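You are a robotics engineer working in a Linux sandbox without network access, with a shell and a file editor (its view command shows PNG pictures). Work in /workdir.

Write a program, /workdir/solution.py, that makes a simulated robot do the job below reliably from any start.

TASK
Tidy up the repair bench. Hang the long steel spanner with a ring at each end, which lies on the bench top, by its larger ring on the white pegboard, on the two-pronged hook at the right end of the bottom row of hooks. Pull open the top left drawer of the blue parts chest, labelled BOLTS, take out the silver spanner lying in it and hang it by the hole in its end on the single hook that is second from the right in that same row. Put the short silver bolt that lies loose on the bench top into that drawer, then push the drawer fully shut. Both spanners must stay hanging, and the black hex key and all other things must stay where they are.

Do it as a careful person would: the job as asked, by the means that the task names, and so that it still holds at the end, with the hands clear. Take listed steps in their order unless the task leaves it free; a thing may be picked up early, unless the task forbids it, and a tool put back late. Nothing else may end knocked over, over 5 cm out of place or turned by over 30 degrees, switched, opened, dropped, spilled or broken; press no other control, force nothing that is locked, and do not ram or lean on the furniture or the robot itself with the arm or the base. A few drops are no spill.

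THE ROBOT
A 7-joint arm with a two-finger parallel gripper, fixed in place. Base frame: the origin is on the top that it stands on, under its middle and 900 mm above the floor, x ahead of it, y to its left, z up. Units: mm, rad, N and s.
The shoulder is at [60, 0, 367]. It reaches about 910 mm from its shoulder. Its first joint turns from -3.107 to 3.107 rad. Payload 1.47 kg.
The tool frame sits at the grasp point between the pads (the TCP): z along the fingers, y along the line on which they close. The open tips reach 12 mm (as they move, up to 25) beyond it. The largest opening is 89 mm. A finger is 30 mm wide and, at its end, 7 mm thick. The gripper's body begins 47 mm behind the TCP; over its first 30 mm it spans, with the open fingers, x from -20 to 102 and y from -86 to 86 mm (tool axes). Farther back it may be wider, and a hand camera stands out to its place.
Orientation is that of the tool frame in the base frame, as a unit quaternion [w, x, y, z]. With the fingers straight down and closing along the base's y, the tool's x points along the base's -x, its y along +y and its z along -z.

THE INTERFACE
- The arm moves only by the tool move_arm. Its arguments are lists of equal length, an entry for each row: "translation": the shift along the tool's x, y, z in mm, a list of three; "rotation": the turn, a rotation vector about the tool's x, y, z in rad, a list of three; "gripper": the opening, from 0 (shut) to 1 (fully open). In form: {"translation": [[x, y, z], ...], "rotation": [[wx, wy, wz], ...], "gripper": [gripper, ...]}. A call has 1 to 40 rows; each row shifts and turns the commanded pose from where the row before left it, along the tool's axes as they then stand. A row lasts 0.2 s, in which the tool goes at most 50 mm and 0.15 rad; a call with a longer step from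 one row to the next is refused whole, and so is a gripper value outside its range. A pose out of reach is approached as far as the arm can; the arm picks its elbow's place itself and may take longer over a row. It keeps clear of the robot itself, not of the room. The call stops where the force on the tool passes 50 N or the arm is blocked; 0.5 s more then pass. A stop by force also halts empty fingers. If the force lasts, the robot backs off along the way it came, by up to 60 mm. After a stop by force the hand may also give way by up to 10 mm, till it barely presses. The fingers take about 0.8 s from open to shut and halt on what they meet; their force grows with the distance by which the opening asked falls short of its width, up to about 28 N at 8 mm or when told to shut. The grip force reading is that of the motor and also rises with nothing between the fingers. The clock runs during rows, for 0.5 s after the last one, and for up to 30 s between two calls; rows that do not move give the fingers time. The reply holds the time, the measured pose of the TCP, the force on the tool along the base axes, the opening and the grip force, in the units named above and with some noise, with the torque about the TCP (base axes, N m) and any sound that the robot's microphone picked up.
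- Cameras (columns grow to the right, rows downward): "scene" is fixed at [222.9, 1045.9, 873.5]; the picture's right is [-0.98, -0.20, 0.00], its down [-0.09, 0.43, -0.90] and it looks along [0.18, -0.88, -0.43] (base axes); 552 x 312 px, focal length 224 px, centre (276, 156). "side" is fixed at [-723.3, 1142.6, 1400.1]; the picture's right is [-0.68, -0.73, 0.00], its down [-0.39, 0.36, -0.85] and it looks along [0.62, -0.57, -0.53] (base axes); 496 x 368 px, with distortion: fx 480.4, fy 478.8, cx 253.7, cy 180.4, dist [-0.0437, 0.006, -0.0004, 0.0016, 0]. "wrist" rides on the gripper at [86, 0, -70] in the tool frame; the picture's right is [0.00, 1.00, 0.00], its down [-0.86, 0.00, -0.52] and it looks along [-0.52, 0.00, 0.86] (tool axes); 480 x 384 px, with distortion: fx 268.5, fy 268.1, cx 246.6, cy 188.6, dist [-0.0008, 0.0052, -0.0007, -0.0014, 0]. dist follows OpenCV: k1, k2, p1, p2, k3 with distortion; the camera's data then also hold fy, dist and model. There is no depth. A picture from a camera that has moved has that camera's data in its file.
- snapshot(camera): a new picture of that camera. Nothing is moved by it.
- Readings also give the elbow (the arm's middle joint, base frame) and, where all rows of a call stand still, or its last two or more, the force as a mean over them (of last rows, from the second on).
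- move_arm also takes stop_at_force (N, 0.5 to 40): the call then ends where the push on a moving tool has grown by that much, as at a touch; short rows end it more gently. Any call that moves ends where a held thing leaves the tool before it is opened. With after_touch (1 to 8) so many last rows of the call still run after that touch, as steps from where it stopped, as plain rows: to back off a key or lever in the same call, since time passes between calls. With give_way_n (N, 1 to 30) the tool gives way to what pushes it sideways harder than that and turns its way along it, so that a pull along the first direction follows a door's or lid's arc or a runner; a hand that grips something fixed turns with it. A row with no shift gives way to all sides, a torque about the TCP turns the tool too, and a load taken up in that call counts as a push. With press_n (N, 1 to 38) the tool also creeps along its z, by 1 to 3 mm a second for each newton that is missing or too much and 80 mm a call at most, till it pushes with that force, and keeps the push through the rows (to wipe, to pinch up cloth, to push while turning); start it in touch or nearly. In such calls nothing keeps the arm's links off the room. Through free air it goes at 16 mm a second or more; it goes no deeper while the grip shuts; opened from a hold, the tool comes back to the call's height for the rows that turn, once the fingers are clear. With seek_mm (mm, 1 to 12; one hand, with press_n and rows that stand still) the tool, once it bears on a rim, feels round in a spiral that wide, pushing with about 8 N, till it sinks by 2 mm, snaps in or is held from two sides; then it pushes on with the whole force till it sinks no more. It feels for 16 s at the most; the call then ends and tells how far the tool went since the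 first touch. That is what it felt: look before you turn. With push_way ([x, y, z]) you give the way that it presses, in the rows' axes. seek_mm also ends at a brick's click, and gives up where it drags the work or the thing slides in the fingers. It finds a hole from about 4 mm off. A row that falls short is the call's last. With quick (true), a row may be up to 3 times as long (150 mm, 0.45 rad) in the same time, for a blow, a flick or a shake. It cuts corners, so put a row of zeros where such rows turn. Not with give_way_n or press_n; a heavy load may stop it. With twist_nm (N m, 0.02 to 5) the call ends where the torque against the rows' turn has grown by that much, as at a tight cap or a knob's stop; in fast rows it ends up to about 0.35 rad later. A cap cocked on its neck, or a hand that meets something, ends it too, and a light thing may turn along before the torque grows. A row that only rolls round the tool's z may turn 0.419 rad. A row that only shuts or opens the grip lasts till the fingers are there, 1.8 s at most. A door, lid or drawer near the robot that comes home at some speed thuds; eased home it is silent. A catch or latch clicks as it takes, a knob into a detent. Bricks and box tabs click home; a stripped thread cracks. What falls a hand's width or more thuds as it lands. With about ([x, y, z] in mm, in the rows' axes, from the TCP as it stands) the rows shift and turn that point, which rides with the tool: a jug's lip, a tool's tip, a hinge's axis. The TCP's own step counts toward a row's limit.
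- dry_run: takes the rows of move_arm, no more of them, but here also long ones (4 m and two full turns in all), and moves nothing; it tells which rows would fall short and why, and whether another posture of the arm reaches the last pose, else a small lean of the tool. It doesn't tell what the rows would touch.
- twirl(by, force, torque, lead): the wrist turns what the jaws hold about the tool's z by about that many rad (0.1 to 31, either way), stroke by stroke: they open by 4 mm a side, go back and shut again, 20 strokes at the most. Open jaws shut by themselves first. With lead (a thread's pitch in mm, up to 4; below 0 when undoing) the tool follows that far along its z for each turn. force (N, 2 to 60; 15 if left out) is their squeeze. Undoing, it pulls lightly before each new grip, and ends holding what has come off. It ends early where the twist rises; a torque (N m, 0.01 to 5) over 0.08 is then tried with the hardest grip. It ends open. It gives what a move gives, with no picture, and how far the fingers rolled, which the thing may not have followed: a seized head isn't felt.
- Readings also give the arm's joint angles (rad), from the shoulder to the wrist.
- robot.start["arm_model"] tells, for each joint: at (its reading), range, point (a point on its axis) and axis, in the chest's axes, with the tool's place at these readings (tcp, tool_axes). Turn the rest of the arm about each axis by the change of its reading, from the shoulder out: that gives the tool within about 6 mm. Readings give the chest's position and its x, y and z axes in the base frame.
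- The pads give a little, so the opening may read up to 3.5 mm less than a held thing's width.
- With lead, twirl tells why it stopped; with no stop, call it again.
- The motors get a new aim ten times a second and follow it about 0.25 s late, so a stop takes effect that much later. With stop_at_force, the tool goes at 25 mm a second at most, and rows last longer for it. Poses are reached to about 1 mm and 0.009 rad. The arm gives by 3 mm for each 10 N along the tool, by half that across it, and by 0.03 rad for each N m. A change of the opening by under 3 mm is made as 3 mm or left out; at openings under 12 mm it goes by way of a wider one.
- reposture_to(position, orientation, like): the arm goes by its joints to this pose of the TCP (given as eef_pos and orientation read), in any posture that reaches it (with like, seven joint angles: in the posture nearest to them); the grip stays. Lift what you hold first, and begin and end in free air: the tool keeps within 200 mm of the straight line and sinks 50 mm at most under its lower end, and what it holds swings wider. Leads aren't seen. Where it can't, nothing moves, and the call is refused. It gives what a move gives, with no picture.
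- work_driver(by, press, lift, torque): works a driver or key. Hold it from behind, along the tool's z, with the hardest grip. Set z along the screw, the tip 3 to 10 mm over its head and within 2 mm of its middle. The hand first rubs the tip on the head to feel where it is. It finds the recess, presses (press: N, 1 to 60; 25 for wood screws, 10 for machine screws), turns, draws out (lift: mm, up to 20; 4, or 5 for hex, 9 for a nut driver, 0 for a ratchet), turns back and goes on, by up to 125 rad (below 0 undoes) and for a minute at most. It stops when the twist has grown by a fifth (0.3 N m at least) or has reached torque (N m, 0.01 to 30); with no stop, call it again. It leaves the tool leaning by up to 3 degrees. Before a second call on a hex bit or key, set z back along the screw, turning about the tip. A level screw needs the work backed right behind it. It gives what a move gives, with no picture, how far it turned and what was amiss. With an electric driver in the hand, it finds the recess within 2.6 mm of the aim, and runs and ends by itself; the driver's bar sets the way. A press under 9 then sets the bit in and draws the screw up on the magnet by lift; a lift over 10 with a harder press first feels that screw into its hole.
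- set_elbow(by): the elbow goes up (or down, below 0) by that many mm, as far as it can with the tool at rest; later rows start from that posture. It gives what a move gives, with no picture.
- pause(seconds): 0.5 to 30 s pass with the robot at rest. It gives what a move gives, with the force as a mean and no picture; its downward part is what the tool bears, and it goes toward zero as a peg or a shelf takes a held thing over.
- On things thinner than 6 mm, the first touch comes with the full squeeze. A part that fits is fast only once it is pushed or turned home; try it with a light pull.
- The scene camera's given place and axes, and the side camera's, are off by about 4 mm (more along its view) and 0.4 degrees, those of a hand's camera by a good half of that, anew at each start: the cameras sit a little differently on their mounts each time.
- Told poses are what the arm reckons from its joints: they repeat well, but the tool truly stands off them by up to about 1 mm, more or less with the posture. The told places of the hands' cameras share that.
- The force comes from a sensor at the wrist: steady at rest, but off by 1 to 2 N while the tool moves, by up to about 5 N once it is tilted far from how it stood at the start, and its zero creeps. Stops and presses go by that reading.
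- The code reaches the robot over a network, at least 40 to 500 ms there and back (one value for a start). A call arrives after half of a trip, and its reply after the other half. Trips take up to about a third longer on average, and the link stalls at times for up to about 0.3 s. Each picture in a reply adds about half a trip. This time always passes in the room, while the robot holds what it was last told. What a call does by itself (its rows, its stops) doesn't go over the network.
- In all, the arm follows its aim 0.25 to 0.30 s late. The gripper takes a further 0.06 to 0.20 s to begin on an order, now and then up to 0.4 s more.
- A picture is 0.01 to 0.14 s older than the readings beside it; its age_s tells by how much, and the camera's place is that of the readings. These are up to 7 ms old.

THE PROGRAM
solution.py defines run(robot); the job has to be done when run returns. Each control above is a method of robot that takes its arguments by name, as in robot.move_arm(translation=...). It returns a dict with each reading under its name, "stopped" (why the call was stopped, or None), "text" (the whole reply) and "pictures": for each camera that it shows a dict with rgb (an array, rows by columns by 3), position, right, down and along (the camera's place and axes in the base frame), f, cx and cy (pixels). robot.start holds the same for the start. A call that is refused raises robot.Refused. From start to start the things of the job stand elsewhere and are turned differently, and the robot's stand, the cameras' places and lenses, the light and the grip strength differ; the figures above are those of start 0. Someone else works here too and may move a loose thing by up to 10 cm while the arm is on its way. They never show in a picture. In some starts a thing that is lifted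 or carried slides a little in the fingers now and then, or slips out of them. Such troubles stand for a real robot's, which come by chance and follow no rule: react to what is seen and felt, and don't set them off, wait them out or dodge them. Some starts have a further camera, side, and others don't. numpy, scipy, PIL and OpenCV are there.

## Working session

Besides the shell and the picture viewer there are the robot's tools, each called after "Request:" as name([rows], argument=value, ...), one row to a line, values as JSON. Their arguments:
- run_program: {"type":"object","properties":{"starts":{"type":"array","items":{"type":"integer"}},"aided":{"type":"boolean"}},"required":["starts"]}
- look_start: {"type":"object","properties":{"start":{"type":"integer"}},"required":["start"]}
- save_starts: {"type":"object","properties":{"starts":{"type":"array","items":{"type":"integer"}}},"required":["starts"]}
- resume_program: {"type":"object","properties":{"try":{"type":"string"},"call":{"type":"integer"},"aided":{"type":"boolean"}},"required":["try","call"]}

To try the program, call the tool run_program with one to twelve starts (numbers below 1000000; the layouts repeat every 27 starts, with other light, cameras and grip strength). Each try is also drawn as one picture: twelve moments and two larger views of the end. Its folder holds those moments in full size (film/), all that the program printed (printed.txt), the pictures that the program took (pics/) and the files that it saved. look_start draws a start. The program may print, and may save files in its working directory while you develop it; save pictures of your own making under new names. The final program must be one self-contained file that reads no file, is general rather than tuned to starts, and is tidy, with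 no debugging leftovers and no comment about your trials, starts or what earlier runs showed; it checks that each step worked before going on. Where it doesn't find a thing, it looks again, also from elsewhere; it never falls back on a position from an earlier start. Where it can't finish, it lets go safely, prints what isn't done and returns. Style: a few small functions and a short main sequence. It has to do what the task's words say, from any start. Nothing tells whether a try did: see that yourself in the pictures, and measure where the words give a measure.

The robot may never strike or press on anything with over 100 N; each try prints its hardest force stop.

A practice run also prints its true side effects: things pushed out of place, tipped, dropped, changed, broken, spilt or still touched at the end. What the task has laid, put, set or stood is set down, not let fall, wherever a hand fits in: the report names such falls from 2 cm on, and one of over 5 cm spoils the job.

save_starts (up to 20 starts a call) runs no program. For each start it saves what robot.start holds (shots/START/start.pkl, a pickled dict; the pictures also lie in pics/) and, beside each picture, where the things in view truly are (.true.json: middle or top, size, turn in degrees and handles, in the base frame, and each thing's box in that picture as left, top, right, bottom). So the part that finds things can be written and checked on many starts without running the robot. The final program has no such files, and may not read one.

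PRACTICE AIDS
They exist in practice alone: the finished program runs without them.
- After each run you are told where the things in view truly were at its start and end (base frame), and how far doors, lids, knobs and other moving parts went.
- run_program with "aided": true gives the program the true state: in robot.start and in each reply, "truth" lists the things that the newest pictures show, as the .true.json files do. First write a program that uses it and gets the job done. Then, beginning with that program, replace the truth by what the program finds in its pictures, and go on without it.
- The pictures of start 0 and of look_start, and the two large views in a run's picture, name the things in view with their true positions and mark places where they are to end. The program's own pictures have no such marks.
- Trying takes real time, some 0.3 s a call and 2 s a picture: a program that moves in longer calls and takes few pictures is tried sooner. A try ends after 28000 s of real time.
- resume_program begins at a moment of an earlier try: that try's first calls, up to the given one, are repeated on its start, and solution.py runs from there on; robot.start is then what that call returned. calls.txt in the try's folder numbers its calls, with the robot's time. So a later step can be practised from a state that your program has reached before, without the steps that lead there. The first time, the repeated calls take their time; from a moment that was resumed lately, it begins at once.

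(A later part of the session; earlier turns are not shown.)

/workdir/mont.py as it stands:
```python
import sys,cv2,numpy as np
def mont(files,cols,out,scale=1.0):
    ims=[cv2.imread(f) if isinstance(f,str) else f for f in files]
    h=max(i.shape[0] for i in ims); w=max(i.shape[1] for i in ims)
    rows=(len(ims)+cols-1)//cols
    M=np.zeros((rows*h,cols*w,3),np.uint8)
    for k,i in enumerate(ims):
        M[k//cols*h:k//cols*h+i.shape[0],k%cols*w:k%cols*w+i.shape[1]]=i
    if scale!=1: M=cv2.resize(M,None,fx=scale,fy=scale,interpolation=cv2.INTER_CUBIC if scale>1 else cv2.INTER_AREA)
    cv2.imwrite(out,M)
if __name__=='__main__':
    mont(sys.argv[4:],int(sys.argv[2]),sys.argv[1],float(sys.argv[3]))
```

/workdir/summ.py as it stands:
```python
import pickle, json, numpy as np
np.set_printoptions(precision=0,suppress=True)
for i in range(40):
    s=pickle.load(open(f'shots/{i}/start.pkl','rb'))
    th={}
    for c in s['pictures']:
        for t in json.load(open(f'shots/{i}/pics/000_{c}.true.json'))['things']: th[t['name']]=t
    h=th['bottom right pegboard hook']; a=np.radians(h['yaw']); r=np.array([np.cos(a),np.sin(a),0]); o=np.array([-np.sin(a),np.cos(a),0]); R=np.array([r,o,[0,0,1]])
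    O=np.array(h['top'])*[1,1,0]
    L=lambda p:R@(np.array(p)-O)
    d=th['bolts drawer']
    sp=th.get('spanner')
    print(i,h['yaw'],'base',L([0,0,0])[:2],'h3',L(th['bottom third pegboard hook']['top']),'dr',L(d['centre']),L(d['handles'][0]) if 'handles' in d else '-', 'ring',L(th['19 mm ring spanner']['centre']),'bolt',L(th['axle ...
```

View /workdir/v/a.png

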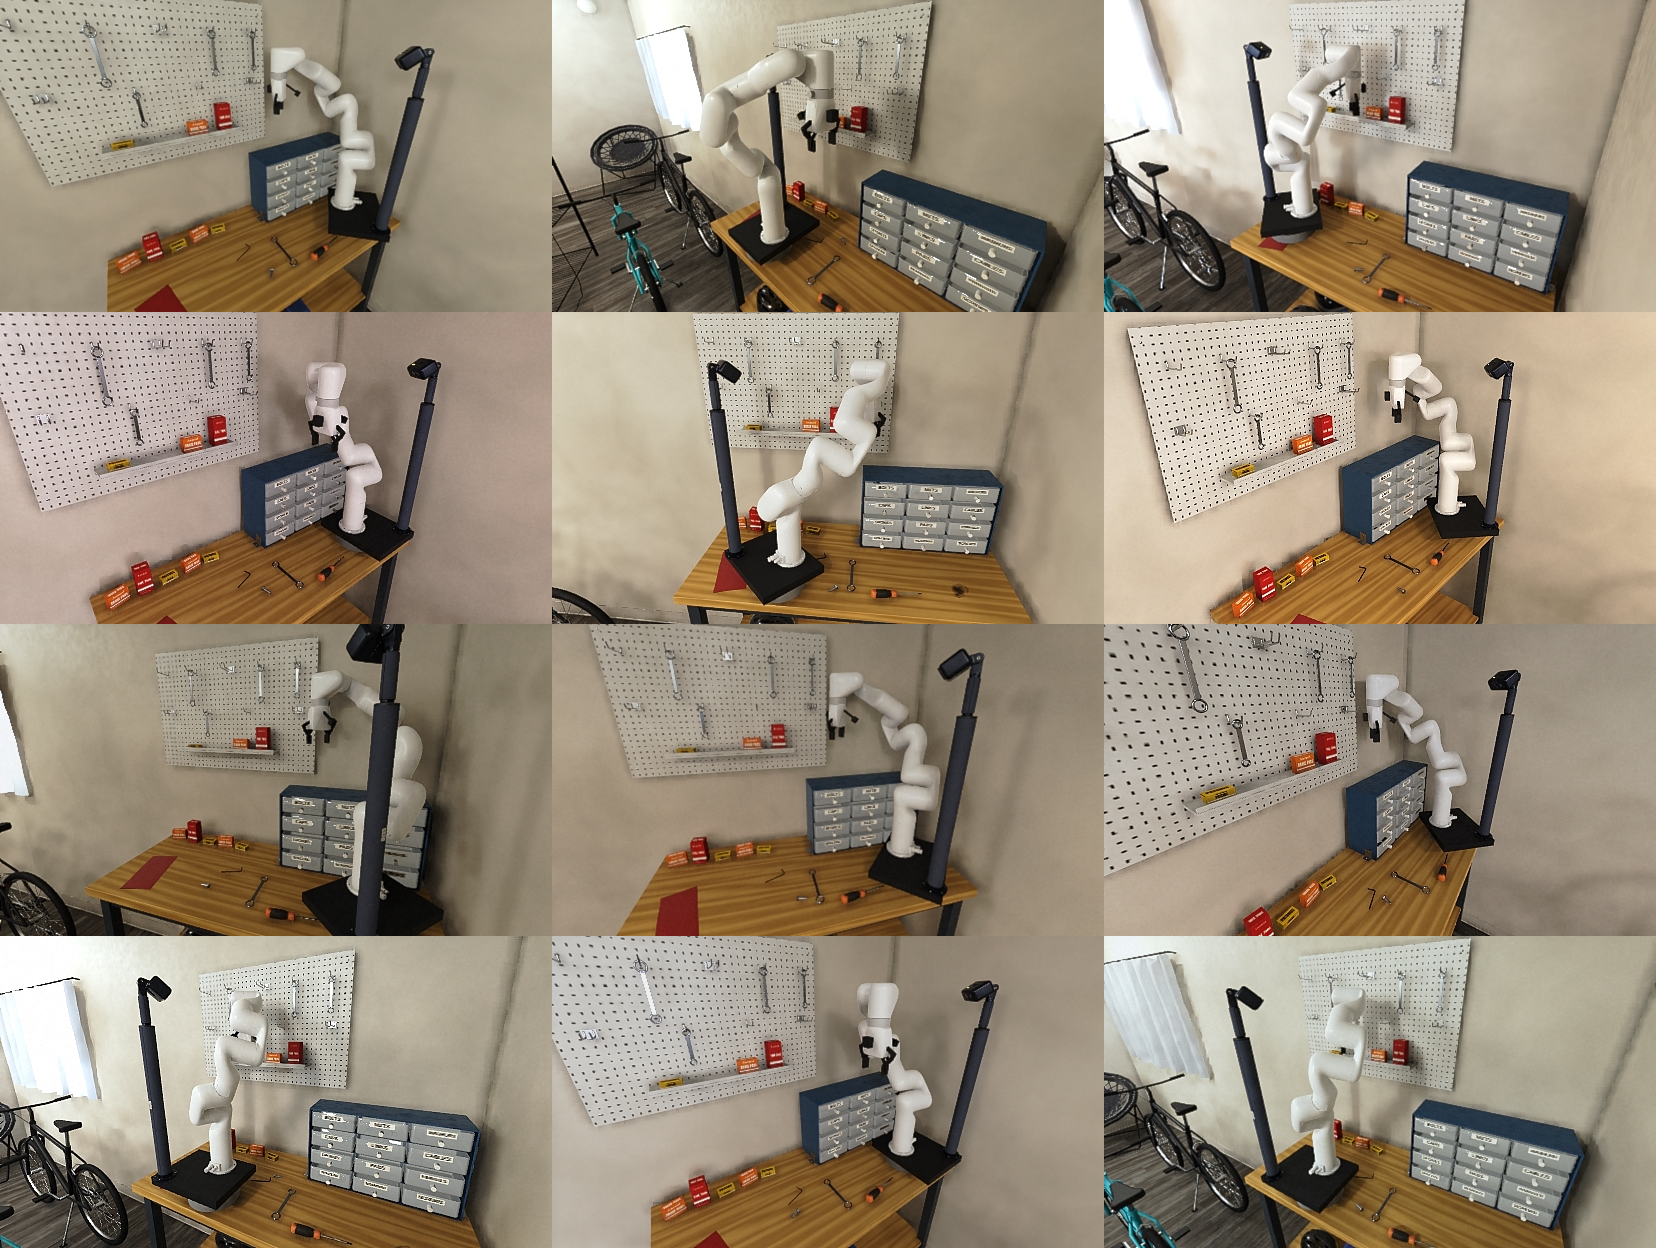

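```bash
cd /workdir; sed -i "s/L(d\['centre'\])/L(d.get('centre',d.get('top')))/" summ.py; python3 summ.py | sed 's/array//; s/  */ /g'; cat shots/3/pics/000_wrist.true.json;  python3 mont.py v/a.png 4 0.9 $(for i in 0 1 2 3 4 5 7 9 12 14 20 21; do echo shots/$i/pics/000_wrist.png; done)
```

```text
0 -135.0 base [ 382. -371.] h3 [-254. 8. 723.] dr [ 66. -61. 297.] [ 67. -156. 298.] ring [ -69. -342. 3.] bolt [-182. -413.] 230.0 sp tcp [111. -32.] cam [-515. -952. 874.] 223.8 side [ 85. -1690. 1400.]
1 0.0 base [-368. -421.] h3 [-254. 7. 723.] dr [ 67. -61. 297.] [ 67. -157. 298.] ring [ -68. -342. 3.] bolt [-111. -157.] -26.0 sp (([ 68., -86., 284.]), 0.0) tcp [ -45. -373.] cam [ 451. -896. 832.] 233.5 side [ 117. -1291. 1201.]
2 -45.0 base [-569. -321.] h3 [-255. 7. 723.] dr [ 66. -61. 297.] [ 66. -157. 298.] ring [ -69. -342. 3.] bolt [-127. -395.] 34.0 sp tcp [-334. -93.] cam [ 478. -1247. 969.] 319.0 side [ 450. -559. 1130.]
3 -180.0 base [ 382. -371.] h3 [-254. 7. 723.] dr [ 67. -81. 278.] - ring [ -68. -342. 3.] bolt [-197. -361.] 288.0 sp (([ 68., -86., 284.]), 0.0) tcp [ 55. -392.] cam [ -784. -1134. 1003.] 315.6 side [ 49. -1052. 979.]
4 -45.0 base [-368. -421.] h3 [-255. 7. 723.] dr [ 66. -61. 297.] [ 66. -157. 298.] ring [ -69. -342. 3.] bolt [-141. -438.] 222.0 sp tcp [ -25. -156.] cam [ -58. -1446. 961.] 320.4 side [ 285. -686. 1194.]
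5 -135.0 base [ 382. -371.] h3 [-254. 8. 723.] dr [ 66. -61. 297.] [ 67. -156. 298.] ring [ -69. -342. 3.] bolt [-211. -445.] 82.0 sp tcp [ 174. -119.] cam [-1279. -1209. 1144.] 407.4 side [ -2. -1091. 992.]
6 -135.0 base [ 382. -371.] h3 [-254. 8. 723.] dr [ 66. -61. 297.] [ 67. -156. 298.] ring [ -69. -342. 3.] bolt [-287. -382.] 171.0 sp tcp [110. -32.] cam [ 283. -1169. 670.] 251.1 side [ -445. -1333. 1124.]
7 -135.0 base [ 382. -371.] h3 [-254. 8. 723.] dr [ 66. -81. 278.] - ring [ -69. -342. 3.] bolt [-139. -400.] -6.0 sp (([ 67., -86., 284.]), 0.0) tcp [112. -30.] cam [ -224. -1115. 748.] 228.2 side [ 53. -845. 1209.]
8 -135.0 base [ 382. -371.] h3 [-254. 8. 723.] dr [ 66. -61. 297.] [ 67. -156. 298.] ring [ -69. -342. 3.] bolt [-209. -309.] 259.0 sp tcp [116. -28.] cam [-786. -654. 799.] 224.2 side [ -9. -1053. 963.]
9 -90.0 base [-368. -421.] h3 [-254. 7. 723.] dr [ 67. -61. 297.] [ 67. -157. 298.] ring [ -68. -342. 3.] bolt [-171. -191.] 20.0 sp tcp [-400. -95.] cam [ 264. -1087. 660.] 230.1 side [ 481. -624. 1086.]
10 -180.0 base [ 382. -371.] h3 [-254. 7. 723.] dr [ 67. -81. 278.] - ring [ -68. -342. 3.] bolt [-276. -331.] 195.0 sp (([ 68., -86., 284.]), 0.0) tcp [ 55. -392.] cam [-550. -964. 850.] 231.5 side [ -431. -1688. 1315.]
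11 -90.0 base [-368. -421.] h3 [-254. 7. 723.] dr [ 67. -81. 278.] - ring [ -68. -342. 3.] bolt [-152. -415.] 161.0 sp (([ 68., -86., 284.]), 0.0) tcp [-384. -94.] cam [ 282. -1001. 852.] 231.8 side [-234. -814. 1227.]
12 -45.0 base [-368. -421.] h3 [-255. 7. 723.] dr [ 66. -61. 297.] [ 66. -157. 298.] ring [ -69. -342. 3.] bolt [-172. -168.] -56.0 sp tcp [-121. -208.] cam [-1384. -110. 860.] 356.3 side [-747. -46. 1186.]
13 -135.0 base [ 382. -371.] h3 [-254. 8. 723.] dr [ 66. -61. 297.] [ 67. -156. 298.] ring [ -69. -342. 3.] bolt [-218. -320.] 101.0 sp tcp [114. -29.] cam [-577. -976. 630.] 229.6 side [ 227. -917. 1117.]
14 -45.0 base [-368. -421.] h3 [-255. 7. 723.] dr [ 66. -61. 297.] [ 66. -157. 298.] ring [ -69. -342. 3.] bolt [-144. -157.] 176.0 sp (([ 67., -86., 284.]), 0.0) tcp [-119. -210.] cam [ -110. -1290. 1246.] 335.4 side [ 368. -721. 1118.]
15 -90.0 base [-368. -421.] h3 [-254. 7. 723.] dr [ 67. -61. 297.] [ 67. -157. 298.] ring [ -68. -342. 3.] bolt [-171. -395.] 207.0 sp tcp [-388. -94.] cam [ 347. -1032. 665.] 227.9 side [ 355. -1624. 1327.]
16 -180.0 base [ 382. -371.] h3 [-254. 7. 723.] dr [ 67. -81. 278.] - ring [ -68. -342. 3.] bolt [-249. -418.] 89.0 sp (([ 68., -86., 284.]), 0.0) tcp [ 56. -397.] cam [-747. -834. 746.] 218.0 side [ -517. -1206. 1252.]
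17 -45.0 base [-368. -421.] h3 [-255. 7. 723.] dr [ 66. -61. 297.] [ 66. -157. 298.] ring [ -69. -342. 3.] bolt [-144. -230.] -8.0 sp tcp [-118. -212.] cam [ 103. -2326. 1144.] 428.6 side [ 117. -1651. 1392.]
18 -135.0 base [ 382. -371.] h3 [-254. 8. 723.] dr [ 66. -61. 297.] [ 67. -156. 298.] ring [ -69. -342. 3.] bolt [-213. -409.] -4.0 sp tcp [ 175. -118.] cam [-860. -596. 771.] 219.9 side [ -223. -1217. 1346.]
19 -45.0 base [-368. -421.] h3 [-255. 7. 723.] dr [ 66. -61. 297.] [ 66. -157. 298.] ring [ -69. -342. 3.] bolt [-123. -181.] 110.0 sp tcp [-117. -212.] cam [ -32. -1890. 889.] 424.7 side [ -35. -1077. 919.]
20 -180.0 base [ 382. -371.] h3 [-254. 7. 723.] dr [ 67. -81. 278.] - ring [ -68. -342. 3.] bolt [-210. -371.] 302.0 sp (([ 46., -57., 284.]), 58.0) tcp [ 56. -391.] cam [ -319. -1129. 659.] 233.1 side [ -350. -1107. 1402.]
21 -45.0 base [-368. -421.] h3 [-255. 7. 723.] dr [ 66. -61. 297.] [ 66. -157. 298.] ring [ -69. -342. 3.] bolt [-146. -330.] 24.0 sp tcp [ -30. -151.] cam [ 483. -936. 640.] 227.7 side [ -161. -1646. 1435.]
22 -90.0 base [-368. -421.] h3 [-254. 7. 723.] dr [ 67. -61. 297.] [ 67. -157. 298.] ring [ -68. -342. 3.] bolt [-164. -423.] 46.0 sp tcp [-385. -94.] cam [ 257. -1037. 805.] 230.2 side [ -69. -1224. 1322.]
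23 -135.0 base [ 382. -371.] h3 [-254. 8. 723.] dr [ 66. -61. 297.] [ 67. -156. 298.] ring [ -69. -342. 3.] bolt [-254. -363.] 161.0 sp tcp [112. -31.] cam [ 42. -1204. 643.] 242.4 side [ 257. -1701. 1369.]
24 -45.0 base [-368. -421.] h3 [-255. 7. 723.] dr [ 66. -61. 297.] [ 66. -157. 298.] ring [ -69. -342. 3.] bolt [-148. -231.] 125.0 sp tcp [-116. -212.] cam [ -93. -1820. 1110.] 424.0 side [ 400. -1556. 1407.]
25 -180.0 base [ 382. -371.] h3 [-254. 7. 723.] dr [ 67. -81. 278.] - ring [ -68. -342. 3.] bolt [-291. -331.] 112.0 sp (([ 68., -86., 284.]), 0.0) tcp [ 56. -393.] cam [-592. -936. 862.] 229.2 side [ -638. -1608. 1335.]
26 -45.0 base [-368. -421.] h3 [-255. 7. 723.] dr [ 66. -61. 297.] [ 66. -157. 298.] ring [ -69. -342. 3.] bolt [-141. -305.] -121.0 sp tcp [ -30. -149.] cam [ 501. -854. 808.] 232.2 side [-913. -141. 1038.]
27 -135.0 base [ 382. -371.] h3 [-254. 8. 723.] dr [ 66. -61. 297.] [ 67. -156. 298.] ring [ -69. -342. 3.] bolt [-182. -413.] 230.0 sp (([ 67., -86., 284.]), 0.0) tcp [110. -32.] cam [-771. -749. 763.] 220.5 side [-183. -906. 1158.]
28 0.0 base [-368. -421.] h3 [-254. 7. 723.] dr [ 67. -61. 297.] [ 67. -157. 298.] ring [ -68. -342. 3.] bolt [-111. -157.] -26.0 sp (([ 68., -86., 284.]), 0.0) tcp [ -45. -374.] cam [ 23. -1910. 786.] 427.6 side [ 153. -1613. 1439.]
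29 -45.0 base [-569. -321.] h3 [-255. 7. 723.] dr [ 66. -61. 297.] [ 66. -157. 298.] ring [ -69. -342. 3.] bolt [-127. -395.] 34.0 sp tcp [-334. -93.] cam [ -246. -1131. 763.] 231.5 side [ 51. -1101. 1418.]
30 -180.0 base [ 382. -371.] h3 [-254. 7. 723.] dr [ 67. -81. 278.] - ring [ -68. -342. 3.] bolt [-197. -361.] 288.0 sp (([ 68., -86., 284.]), 0.0) tcp [ 56. -392.] cam [-626. -935. 647.] 225.7 side [ 50. -1313. 1220.]
31 -45.0 base [-368. -421.] h3 [-255. 7. 723.] dr [ 66. -61. 297.] [ 66. -157. 298.] ring [ -69. -342. 3.] bolt [-141. -438.] 222.0 sp tcp [ -25. -156.] cam [ 414. -967. 726.] 228.6 side [ 225. -1141. 1337.]
32 -135.0 base [ 382. -371.] h3 [-254. 8. 723.] dr [ 66. -61. 297.] [ 67. -156. 298.] ring [ -69. -342. 3.] bolt [-211. -445.] 82.0 sp tcp [ 175. -119.] cam [ -842. -1200. 878.] 307.6 side [ -184. -1075. 979.]
33 -135.0 base [ 382. -371.] h3 [-254. 8. 723.] dr [ 66. -61. 297.] [ 67. -156. 298.] ring [ -69. -342. 3.] bolt [-287. -382.] 171.0 sp (([ 67., -86., 284.]), 0.0) tcp [110. -33.] cam [-706. -887. 782.] 221.6 side [ -33. -914. 1209.]
34 -135.0 base [ 382. -371.] h3 [-254. 8. 723.] dr [ 66. -61. 297.] [ 67. -156. 298.] ring [ -69. -342. 3.] bolt [-139. -400.] -6.0 sp tcp [112. -31.] cam [ 180. -1153. 670.] 236.3 side [ -139. -1218. 1316.]
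35 -135.0 base [ 382. -371.] h3 [-254. 8. 723.] dr [ 66. -81. 278.] - ring [ -69. -342. 3.] bolt [-209. -309.] 259.0 sp (([ 67., -86., 284.]), 0.0) tcp [116. -28.] cam [-714. -759. 811.] 226.4 side [ 217. -834. 1192.]
36 -90.0 base [-368. -421.] h3 [-254. 7. 723.] dr [ 67. -61. 297.] [ 67. -157. 298.] ring [ -68. -342. 3.] bolt [-171. -191.] 20.0 sp (([ 70., -37., 284.]), 6.0) tcp [-401. -96.] cam [ 506. -899. 720.] 230.9 side [ 80. -1344. 1134.]
37 -180.0 base [ 382. -371.] h3 [-254. 7. 723.] dr [ 67. -81. 278.] - ring [ -68. -342. 3.] bolt [-276. -331.] 195.0 sp (([ 68., -86., 284.]), 0.0) tcp [ 56. -392.] cam [-605. -935. 823.] 229.0 side [ -118. -1374. 1156.]
38 -90.0 base [-368. -421.] h3 [-254. 7. 723.] dr [ 67. -61. 297.] [ 67. -157. 298.] ring [ -68. -342. 3.] bolt [-152. -415.] 161.0 sp tcp [-385. -94.] cam [ 242. -1100. 606.] 229.0 side [ 338. -1650. 1294.]
39 -45.0 base [-368. -421.] h3 [-255. 7. 723.] dr [ 66. -61. 297.] [ 66. -157. 298.] ring [ -69. -342. 3.] bolt [-172. -168.] -56.0 sp tcp [-121. -208.] cam [ -147. -1133. 819.] 234.5 side [-733. -217. 1223.]
{"time_s": 0.0, "things": [{"name": "19 mm ring spanner", "centre": [450.0, -29.0, 3.0], "size": [38.0, 6.0, 197.0], "yaw": 180.0, "tilt": 90, "foot_top_z": [0.0, 6.0], "box": [188, 118, 266, 133]}, {"name": "bottom right pegboard hook", "top": [382.0, -371.0, 723.0], "size": [6.0, 42.0], "yaw": -180.0}, {"name": "bolts drawer", "centre": [315.0, -310.0, 297.0], "handles": [[315.0, -214.0, 298.0]], "moves": "slides", "axis": [0.0, 1.0, 0.0], "now": 0.0, "shut_open": [0.0, 120.0], "box": [-4, 5, 81, 176]}, {"name": "spanner", "centre": [314.0, -285.0, 284.0], "size": [174.0, 30.0, 9.0], "yaw": -180.0, "tilt": 1, "foot_top_z": [278.0, 289.0], "handles": [[314.0, -284.0, 284.0]], "box": [-4, 39, 45, 154]},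 {"name": "bottom third pegboard hook", "top": [636.0, -378.0, 723.0], "size": [6.0, 38.0], "yaw": -180.0}, {"name": "axle bolt", "centre": [579.0, -10.0, 9.0], "size": [41.0, 20.0, 18.0], "yaw": 108.0, "tilt": 0, "foot_top_z": [0.0, 18.0], "box": [228, 168, 243, 178]}, {"name": "bolts drawer", "top": [315.0, -290.0, 278.0], "size": [160.0, 100.0], "yaw": -180.0}]}
```

View /workdir/v/a.png

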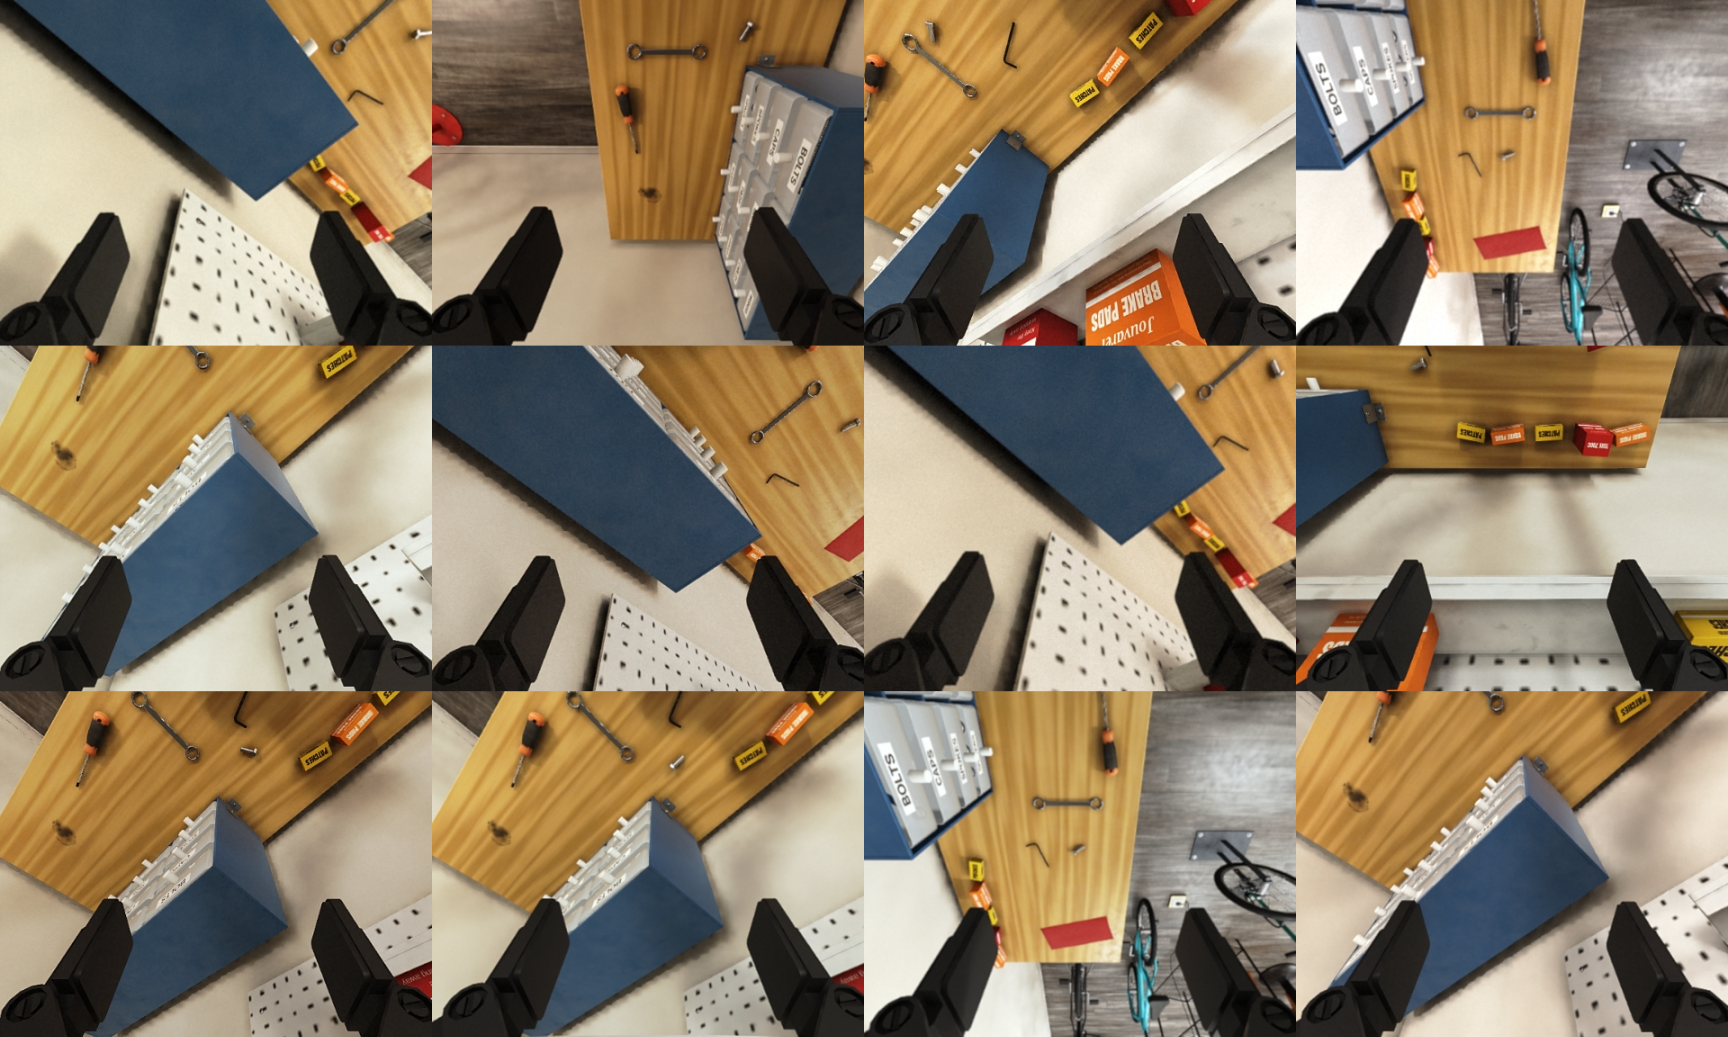

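```bash
cd /workdir; python3 mont.py v/a.png 2 1.8 shots/2/pics/000_side.png shots/4/pics/000_side.png shots/3/pics/000_side.png shots/19/pics/000_side.png
```

```text
(no output)
```

View /workdir/v/a.png

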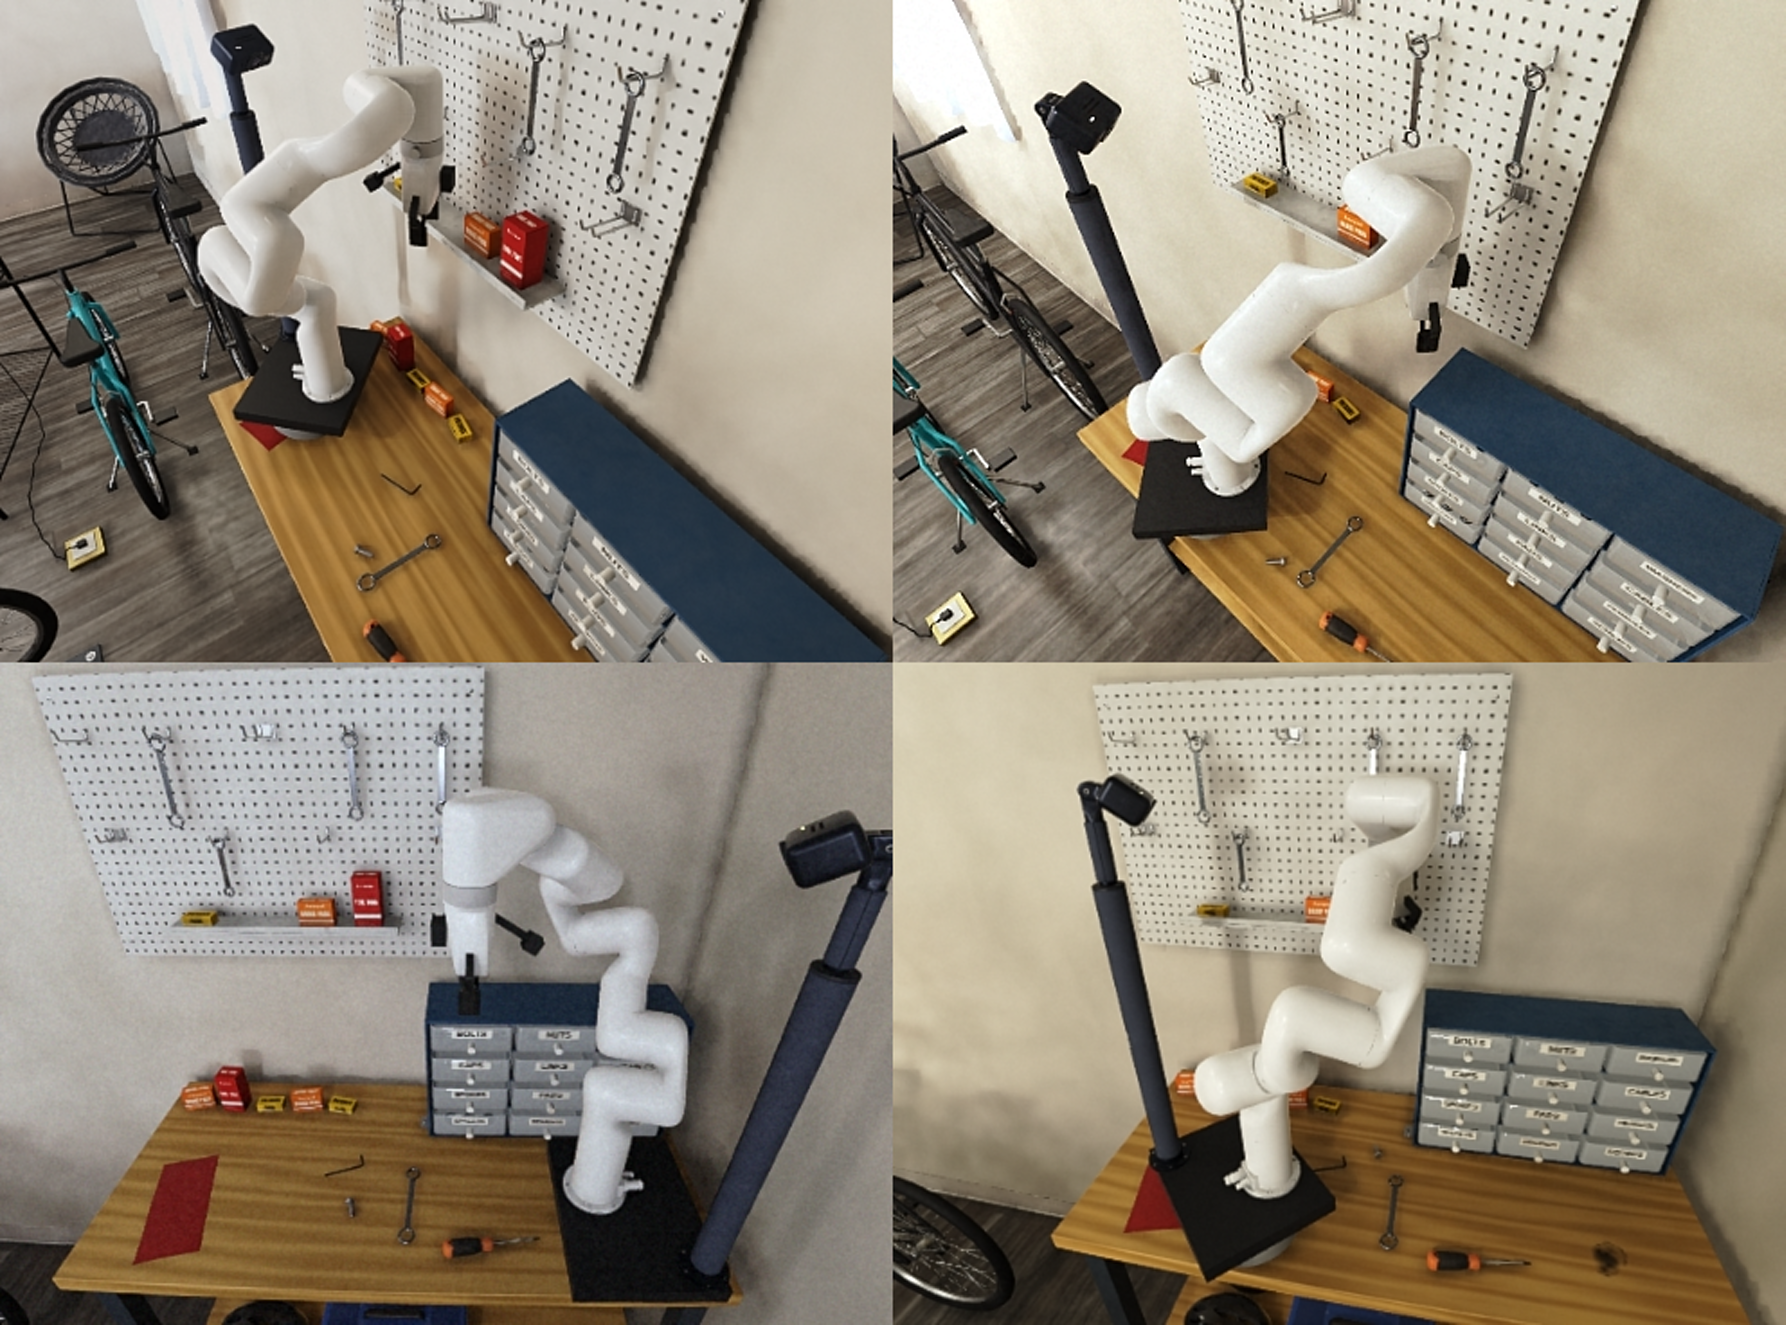

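```bash
mkdir -p /workdir/dev && cd /workdir && cat > dev/ex_lib.py <<'E'
import numpy as np, cv2, pickle, time
from scipy.spatial.transform import Rotation as Rot
np.set_printoptions(precision=2,suppress=True,linewidth=160)
def unit(v): v=np.asarray(v,float); return v/np.linalg.norm(v)
def frame(p,z,x):
    z=unit(z); x=np.asarray(x,float); x=unit(x-z*(x@z)); T=np.eye(4); T[:3,:3]=np.c_[x,np.cross(z,x),z]; T[:3,3]=p; return T
def pose_of(r):
    T=np.eye(4); T[:3,:3]=Rot.from_quat(r['orientation'],scalar_first=True).as_matrix(); T[:3,3]=r['eef_pos']; return T
class Kin:
    def __init__(s,start):
        m=start['arm_model']; s.at=np.array(m['at']); s.lim=np.array(m['range']); c=np.array(start['chest position'])
        s.pt=np.array(m['point'])+c; s.ax=np.array([unit(a) for a in m['axis']])
        s.T0=frame(np.array(m['tcp'])+c,m['tool_axes'][2],m['tool_axes'][0])
    def fk(s,q):
        R=np.eye(3); t=np.zeros(3); P=[];A=[]
        for i in range(7):
            P.append(R@s.pt[i]+t); A.append(R@s.ax[i])
            r=Rot.from_rotvec(s.ax[i]*(q[i]-s.at[i])).as_matrix()
            t=t+R@(s.pt[i]-r@s.pt[i]); R=R@r
        M=np.eye(4); M[:3,:3]=R; M[:3,3]=t
        return M@s.T0,np.array(P),np.array(A)
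    def ik(s,T,q,n=60):
        q=np.array(q,float)
        for _ in range(n):
            F,P,A=s.fk(q)
            e=np.r_[(T[:3,3]-F[:3,3])/300,Rot.from_matrix(T[:3,:3]@F[:3,:3].T).as_rotvec()]
            if np.abs(e).max()<1e-3: return q
            J=np.r_[np.cross(A,F[:3,3]-P).T/300,A.T]
            d=J.T@np.linalg.solve(J@J.T+1e-3*np.eye(6),e); d*=min(1,0.4/np.abs(d).max())
            q=np.clip(q+d,s.lim[:,0]+.1,s.lim[:,1]-.1)
        return None
class Bot:
    def __init__(s,robot):
        s.r=robot; s.last=robot.start; s.cmd=pose_of(s.last); s.grip=1.0; s.kin=Kin(robot.start) if 'arm_model' in robot.start else None; s.log=[]
    def note(s,r):
        s.last=r; return r
    def rows(s,T,step=45,turn=.14):
        A=s.cmd; d=T[:3,3]-A[:3,3]; w=Rot.from_matrix(A[:3,:3].T@T[:3,:3]).as_rotvec()
        n=max(1,int(np.ceil(max(np.linalg.norm(d)/step,np.linalg.norm(w)/turn))))
        tr=[((A[:3,:3]@Rot.from_rotvec(w*i/n).as_matrix()).T@d/n).tolist() for i in range(n)]
        return tr,[(w/n).tolist()]*n
    def go(s,T,grip=None,step=45,**k):
        if grip is not None: s.grip=grip
        tr,ro=s.rows(T,step)
        t=time.time()
        r=s.note(s.r.move_arm(translation=tr,rotation=ro,gripper=[s.grip]*len(tr),**k))
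        M=pose_of(r); s.cmd=T if not r['stopped'] else M
        print('go',len(tr),'err',M[:3,3]-T[:3,3],Rot.from_matrix(M[:3,:3].T@T[:3,:3]).as_rotvec(),r['stopped'],'q',r['joint angles'],'F',r['contact_force'],'op',r['opening'],list(r['pictures']) if 'pictures' in r else None,round(time.time()-t,1))
        return r
    def repos(s,T,like=None):
        k={} if like is None else {'like':list(map(float,like))}
        r=s.note(s.r.reposture_to(position=T[:3,3].tolist(),orientation=Rot.from_matrix(T[:3,:3]).as_quat(scalar_first=True).tolist(),**k))
        s.cmd=T; print('repos',r['text']); return r
    def snap(s,cam='wrist',tag=''):
        t=time.time(); r=s.r.snapshot(camera=cam); s.log.append((tag,cam,r)); print('snap',tag,round(time.time()-t,1)); return r
    def save(s,B): pickle.dump((B,s.log),open('log.pkl','wb'))
def bench_truth(start):
    h=[t for t in start['truth'] if t['name']=='bottom right pegboard hook'][0]; a=np.radians(h['yaw'])
    return frame([h['top'][0],h['top'][1],0],[0,0,1],[np.cos(a),np.sin(a),0])
E
cat > dev/ex1.py <<'E'
def run(robot):
    b=Bot(robot); B=bench_truth(robot.start); print([m for m in dir(robot) if not m.startswith('_')])
    try:
        T=B@frame([-68,-342,250],[0,0,-1],[-1,0,0])
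        r=b.go(T); print(r.keys()); print(r['text'])
        r=b.snap(tag='bench'); print(r.keys()); print(r['text'])
        b.go(B@frame([-68,-342,100],[0,0,-1],[-1,0,0])); b.snap(tag='bench2')
        b.go(B@frame([-68,-342,500],[0,0,-1],[-1,0,0]))
        T=B@frame([0,-200,680],[0,1,0],[0,0,1])
        tr,ro=b.rows(T)
        r=robot.dry_run(translation=tr,rotation=ro,gripper=[1]*len(tr)); print(r)
        b.repos(T); b.snap(tag='hookR')
        for p in [(0,-100,680),(-60,-100,700),(60,-100,700),(-130,-250,700),(-254,-100,680),(-314,-100,700),(-194,-100,700)]:
            b.go(B@frame(p,[0,1,0],[0,0,1])); b.snap(tag=str(p))
        b.snap('scene'); b.snap('side')
    finally: b.save(B)
E
cat dev/ex_lib.py dev/ex1.py > solution.py
```

```text
(no output)
```

Request:
run_program(starts=[1], aided=true)

```text
start 1: the program ran to its end; ended at 27 s after 24 calls; force stops 0; side effects: none; picture: runs/003_start1/film.png
truly, at the start (base frame, mm): 19 mm ring spanner middle [300.0, 79.0, 3.0], turned 0.0 degrees; bottom right pegboard hook top [368.0, 421.0, 723.0], turned 0.0 degrees; bolts drawer middle [435.0, 360.0, 297.0], slid to 0.0 (shut 0.0, open 120.0); spanner middle [436.0, 335.0, 284.0], turned 0.0 degrees; bottom third pegboard hook top [114.0, 428.0, 723.0], turned 0.0 degrees; axle bolt middle [257.0, 264.0, 9.0], turned -26.0 degrees; inner tube box middle [200.0, 429.0, 588.0], turned 0.0 degrees
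truly, at the end (base frame, mm): 19 mm ring spanner middle [300.0, 79.0, 3.0], turned 0.0 degrees; bottom right pegboard hook top [368.0, 421.0, 723.0], turned 0.0 degrees; bolts drawer middle [435.0, 360.0, 297.0], slid to 0.0 (shut 0.0, open 120.0); bottom third pegboard hook top [114.0, 428.0, 723.0], turned 0.0 degrees; axle bolt middle [257.0, 264.0, 9.0], turned -26.0 degrees; inner tube box middle [200.0, 429.0, 588.0], turned 0.0 degrees; 15 mm ring spanner middle [190.0, 428.0, 848.0], turned 0.0 degrees; brake pads box middle [80.0, 429.0, 558.0], turned 0.0 degrees; 13 mm ring spanner middle [368.0, 428.0, 854.0], turned 0.0 degrees; 10 mm ring spanner middle [-114.0, 428.0, 662.0], turned 0.0 degrees; 17 mm ring spanner middle [-191.0, 421.0, 842.0], turned 0.0 degrees; patches box middle [-200.0, 429.0, 541.0], turned 0.0 degrees
truly, parts that move: bolts drawer slides from 0 (shut) to 120 (open) mm: 0 at the start, 0 to 0 on the way, 0 at the end; caps drawer slides from 0 (shut) to 120 (open) mm: 0 at the start, 0 to 0 on the way, 0 at the end; spokes drawer slides from 0 (shut) to 120 (open) mm: 0 at the start, 0 to 0 on the way, 0 at the end; spacers drawer slides from 0 (shut) to 120 (open) mm: 0 at the start, 0 to 0 on the way, 0 at the end; links drawer slides from 0 (shut) to 120 (open) mm: 0 at the start, 0 to 0 on the way, 0 at the end; nuts drawer slides from 0 (shut) to 120 (open) mm: 0 at the start, 0 to 0 on the way, 0 at the end; pads drawer slides from 0 (shut) to 120 (open) mm: 0 at the start, 0 to 0 on the way, 0 at the end; bearings drawer slides from 0 (shut) to 120 (open) mm: 0 at the start, 0 to 0 on the way, 0 at the end
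board hook', 'top': [368.0, 421.0, 723.0], 'size': [6.0, 42.0], 'yaw': 0.0}, {'name': 'bolts drawer', 'centre': [435.0, 360.0, 297.0], 'handles': [[435.0, 264.0, 298.0]], 'moves': 'slides', 'axis': [0.0, -1.0, 0.0], 'now': 0.0, 'shut_open': [0.0, 120.0]}, {'name': 'bottom third pegboard hook', 'top': [114.0, 428.0, 723.0], 'size': [6.0, 38.0], 'yaw': 0.0}, {'name': 'axle bolt', 'centre': [257.0, 264.0, 9.0], 'size': [41.0, 20.0, 18.0], 'yaw': -26.0, 'tilt': 0, 'foot_top_z': [0.0, 18.0]}, {'name': 'inner tube box', 'centre': [200.0, 429.0, 588.0], 'size': [60.0, 50.0, 120.0], 'yaw': 0.0, 'tilt': 0, 'foot_top_z': [528.0, 648.0]}, {'name': 'brake pads box', 'centre': [80.0, 429.0, 558.0], 'size': [80.0, 30.0, 60.0], 'yaw': 0.0, 'tilt': 0, 'foot_top_z': [528.0, 588.0]}, {'name': 'caps drawer', 'centre': [435.0, 360.0, 207.0], 'handles': [[435.0, 264.0, 208.0]], 'moves': 'slides', 'axis': [0.0, -1.0, 0.0], 'now': 0.0, 'shut_open': [0.0, 120.0]}], 'pictures': {}}
repos time_s: 11.2
eef_pos: [368.1, 220.6, 680.1]
orientation: [-0.501, 0.499, 0.501, 0.499]
contact_force: [0.1, 0.5, -0.4]
torque: [-0.03, 0.02, 0.0]
opening: 88.9
finger_force: 0.1
joint angles: [-0.093, -0.567, -0.014, 2.231, 1.552, 1.677, -1.667]
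elbow: [-52.9, 9.9, 642.0]
chest position: [-0.0, -0.0, 367.1]
chest axes: [[1.0, 0.0, 0.0], [0.0, 1.0, 0.0], [0.0, 0.0, 1.0]]
snap hookR 0.9
go 3 err [-0.9  0.4  0.3] [-0.  0.  0.] None q [-0.012, -0.552, 0.208, 2.208, 1.691, 1.424, -1.669] F [-0.3, 0.8, -0.1] op 88.9 [] 2.2
snap (0, -100, 680) 1.1
go 2 err [-0.6 -0.1 -0.2] [0. 0. 0.] None q [-0.002, -0.757, 0.208, 2.299, 1.712, 1.417, -1.553] F [0.7, 0.7, -0.3] op 88.9 [] 1.8
snap (-60, -100, 700) 0.8
go 3 err [ 0.2 -0.3  0.3] [-0.  0.  0.] None q [-0.038, -0.34, 0.216, 1.993, 1.656, 1.417, -1.662] F [-0.3, 0.3, -0.2] op 88.9 [] 2.1
snap (60, -100, 700) 0.9
go 6 err [-0.4 -0.4 -0.4] [0. 0. 0.] None q [-0.11, -0.99, -0.192, 2.426, 1.442, 1.805, -1.443] F [0.5, 0.6, -0.4] op 88.9 [] 2.6
snap (-130, -250, 700) 1.0
go 5 err [-0.1  0.2 -0.7] [-0.01  0.    0.  ] None q [-0.11, -1.536, 0.255, 2.632, 1.843, 1.546, -1.114] F [0.0, 0.4, -0.5] op 88.9 [] 2.7
snap (-254, -100, 680) 0.8
go 2 err [-0.4 -0.2 -0.2] [0. 0. 0.] None q [-0.086, -1.669, 0.229, 2.58, 1.817, 1.52, -0.929] F [0.2, 0.8, -0.5] op 88.9 [] 1.4
snap (-314, -100, 700) 0.8
go 3 err [ 0.4 -0.1 -0.3] [-0.  0.  0.] None q [-0.176, -1.281, 0.257, 2.519, 1.838, 1.593, -1.26] F [0.1, 0.7, -0.3] op 88.9 [] 2.0
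snap (-194, -100, 700) 0.9
snap  0.9
snap  1.0
```

```bash
cd /workdir; ls runs/003_start1 runs/003_start1/pics; cut -c1-900 runs/003_start1/printed.txt | head -40; python3 mont.py v/a.png 3 1.3 runs/003_start1/pics/*wrist.png
```

```text
runs/003_start1:
calls.txt
film
film.png
log.pkl
pics
printed.txt
solution.py

runs/003_start1/pics:
000_scene.json
000_scene.png
000_side.json
000_side.png
000_wrist.json
000_wrist.png
002_wrist.json
002_wrist.png
004_wrist.json
004_wrist.png
009_wrist.json
009_wrist.png
012_wrist.json
012_wrist.png
014_wrist.json
014_wrist.png
016_wrist.json
016_wrist.png
019_wrist.json
019_wrist.png
021_wrist.json
021_wrist.png
023_wrist.json
023_wrist.png
026_wrist.json
026_wrist.png
027_scene.json
027_scene.png
028_side.json
028_side.png
['Refused', 'start']
go 8 err [-0.5  0.  -0.1] [ 0. -0.  0.] None q [0.862, -0.812, -0.553, 2.852, -0.449, 1.066, -2.452] F [-0.1, -0.2, 0.4] op 88.9 [] 3.8
dict_keys(['stopped', 'text', 'time_s', 'eef_pos', 'orientation', 'contact_force', 'torque', 'opening', 'finger_force', 'joint angles', 'elbow', "joints allow a turn about the tool's z of", 'chest position', 'chest axes', 'truth', 'pictures'])
time_s: 2.5
eef_pos: [299.5, 79.0, 249.9]
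orientation: [-0.001, 0.0, 1.0, 0.0]
contact_force: [-0.1, -0.2, 0.4]
torque: [0.03, 0.0, 0.0]
opening: 88.9
finger_force: 0.1
joint angles: [0.862, -0.812, -0.553, 2.852, -0.449, 1.066, -2.452]
elbow: [-37.0, -155.8, 601.1]
joints allow a turn about the tool's z of: [5.411, -1.222]
chest position: [-0.0, -0.0, 367.1]
chest axes: [[1.0, 0.0, 0.0], [0.0, 1.0, 0.0], [0.0, 0.0, 1.0]]
snap bench 1.2
dict_keys(['stopped', 'text', 'taken', 'truth', 'pictures'])
taken
go 4 err [ 0.4 -0.4  0.7] [-0. -0.  0.] None q [1.054, -0.131, -0.866, 2.995, -0.405, 0.255, -2.555] F [-0.2, -0.9, -0.1] op 88.9 [] 2.6
snap bench2 1.0
go 9 err [ 0.   0.3 -0.6] [0. 0. 0.] None q [0.962, -0.792, -0.344, 2.138, -0.248, 1.758, -2.473] F [0.1, -0.2, 0.0] op 88.9 [] 4.4
{'stopped': None, 'text': 'every row is in reach', 'every row is in reach': '', 'truth': [{'name': '19 mm ring spanner', 'centre': [300.0, 79.0, 3.0], 'size': [38.0, 6.0, 197.0], 'yaw': 0.0, 'tilt': 90, 'foot_top_z': [0.0, 6.0]}, {'name': 'bottom right pegboard hook', 'top': [368.0, 421.0, 723.0], 'size': [6.0, 42.0], 'yaw': 0.0}, {'name': 'bolts drawer', 'centre': [435.0, 360.0, 297.0], 'handles': [[435.0, 264.0, 298.0]], 'moves': 'slides', 'axis': [0.0, -1.0, 0.0], 'now': 0.0, 'shut_open': [0.0, 120.0]}, {'name': 'bottom third pegboard hook', 'top': [114.0, 428.0, 723.0], 'size': [6.0, 38.0], 'yaw': 0.0}, {'name': 'axle bolt', 'centre': [257.0, 264.0, 9.0], 'size': [41.0, 20.0, 18.0], 'yaw': -26.0, 'tilt': 0, 'foot_top_z': [0.0, 18.0]}, {'name': 'inner tube box', 'centre': [200.0, 429.0, 588.0], 'size': [60.0, 50.0, 120.0], 'yaw': 0.0, 'tilt': 0, 'foot_top_z': [528.0, 648.0]}, {'name':
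repos time_s: 11.2
eef_pos: [368.1, 220.6, 680.1]
orientation: [-0.501, 0.499, 0.501, 0.499]
contact_force: [0.1, 0.5, -0.4]
torque: [-0.03, 0.02, 0.0]
opening: 88.9
finger_force: 0.1
joint angles: [-0.093, -0.567, -0.014, 2.231, 1.552, 1.677, -1.667]
elbow: [-52.9, 9.9, 642.0]
chest position: [-0.0, -0.0, 367.1]
chest axes: [[1.0, 0.0, 0.0], [0.0, 1.0, 0.0], [0.0, 0.0, 1.0]]
snap hookR 0.9
go 3 err [-0.9  0.4  0.3] [-0.  0.  0.] None q [-0.012, -0.552, 0.208, 2.208, 1.691, 1.424, -1.669] F [-0.3, 0.8, -0.1] op 88.9 [] 2.2
snap (0, -100, 680) 1.1
go 2 err [-0.6 -0.1 -0.2] [0. 0. 0.] None q [-0.002, -0.757, 0.208, 2.299, 1.712, 1.417, -1.553] F [0.7, 0.7, -0.3] op 88.9 [] 1.8
snap (-60, -100, 700) 0.8
go 3 err [ 0.2 -0.3  0.3] [-0.  0.  0.] None q [-0.038, -0.34, 0.216, 1.993, 1.656, 1.417, -1.662] F [-0.3, 0.3, -0.2] op 88.9 [] 2.1
snap (60, -100, 700) 0.9
```

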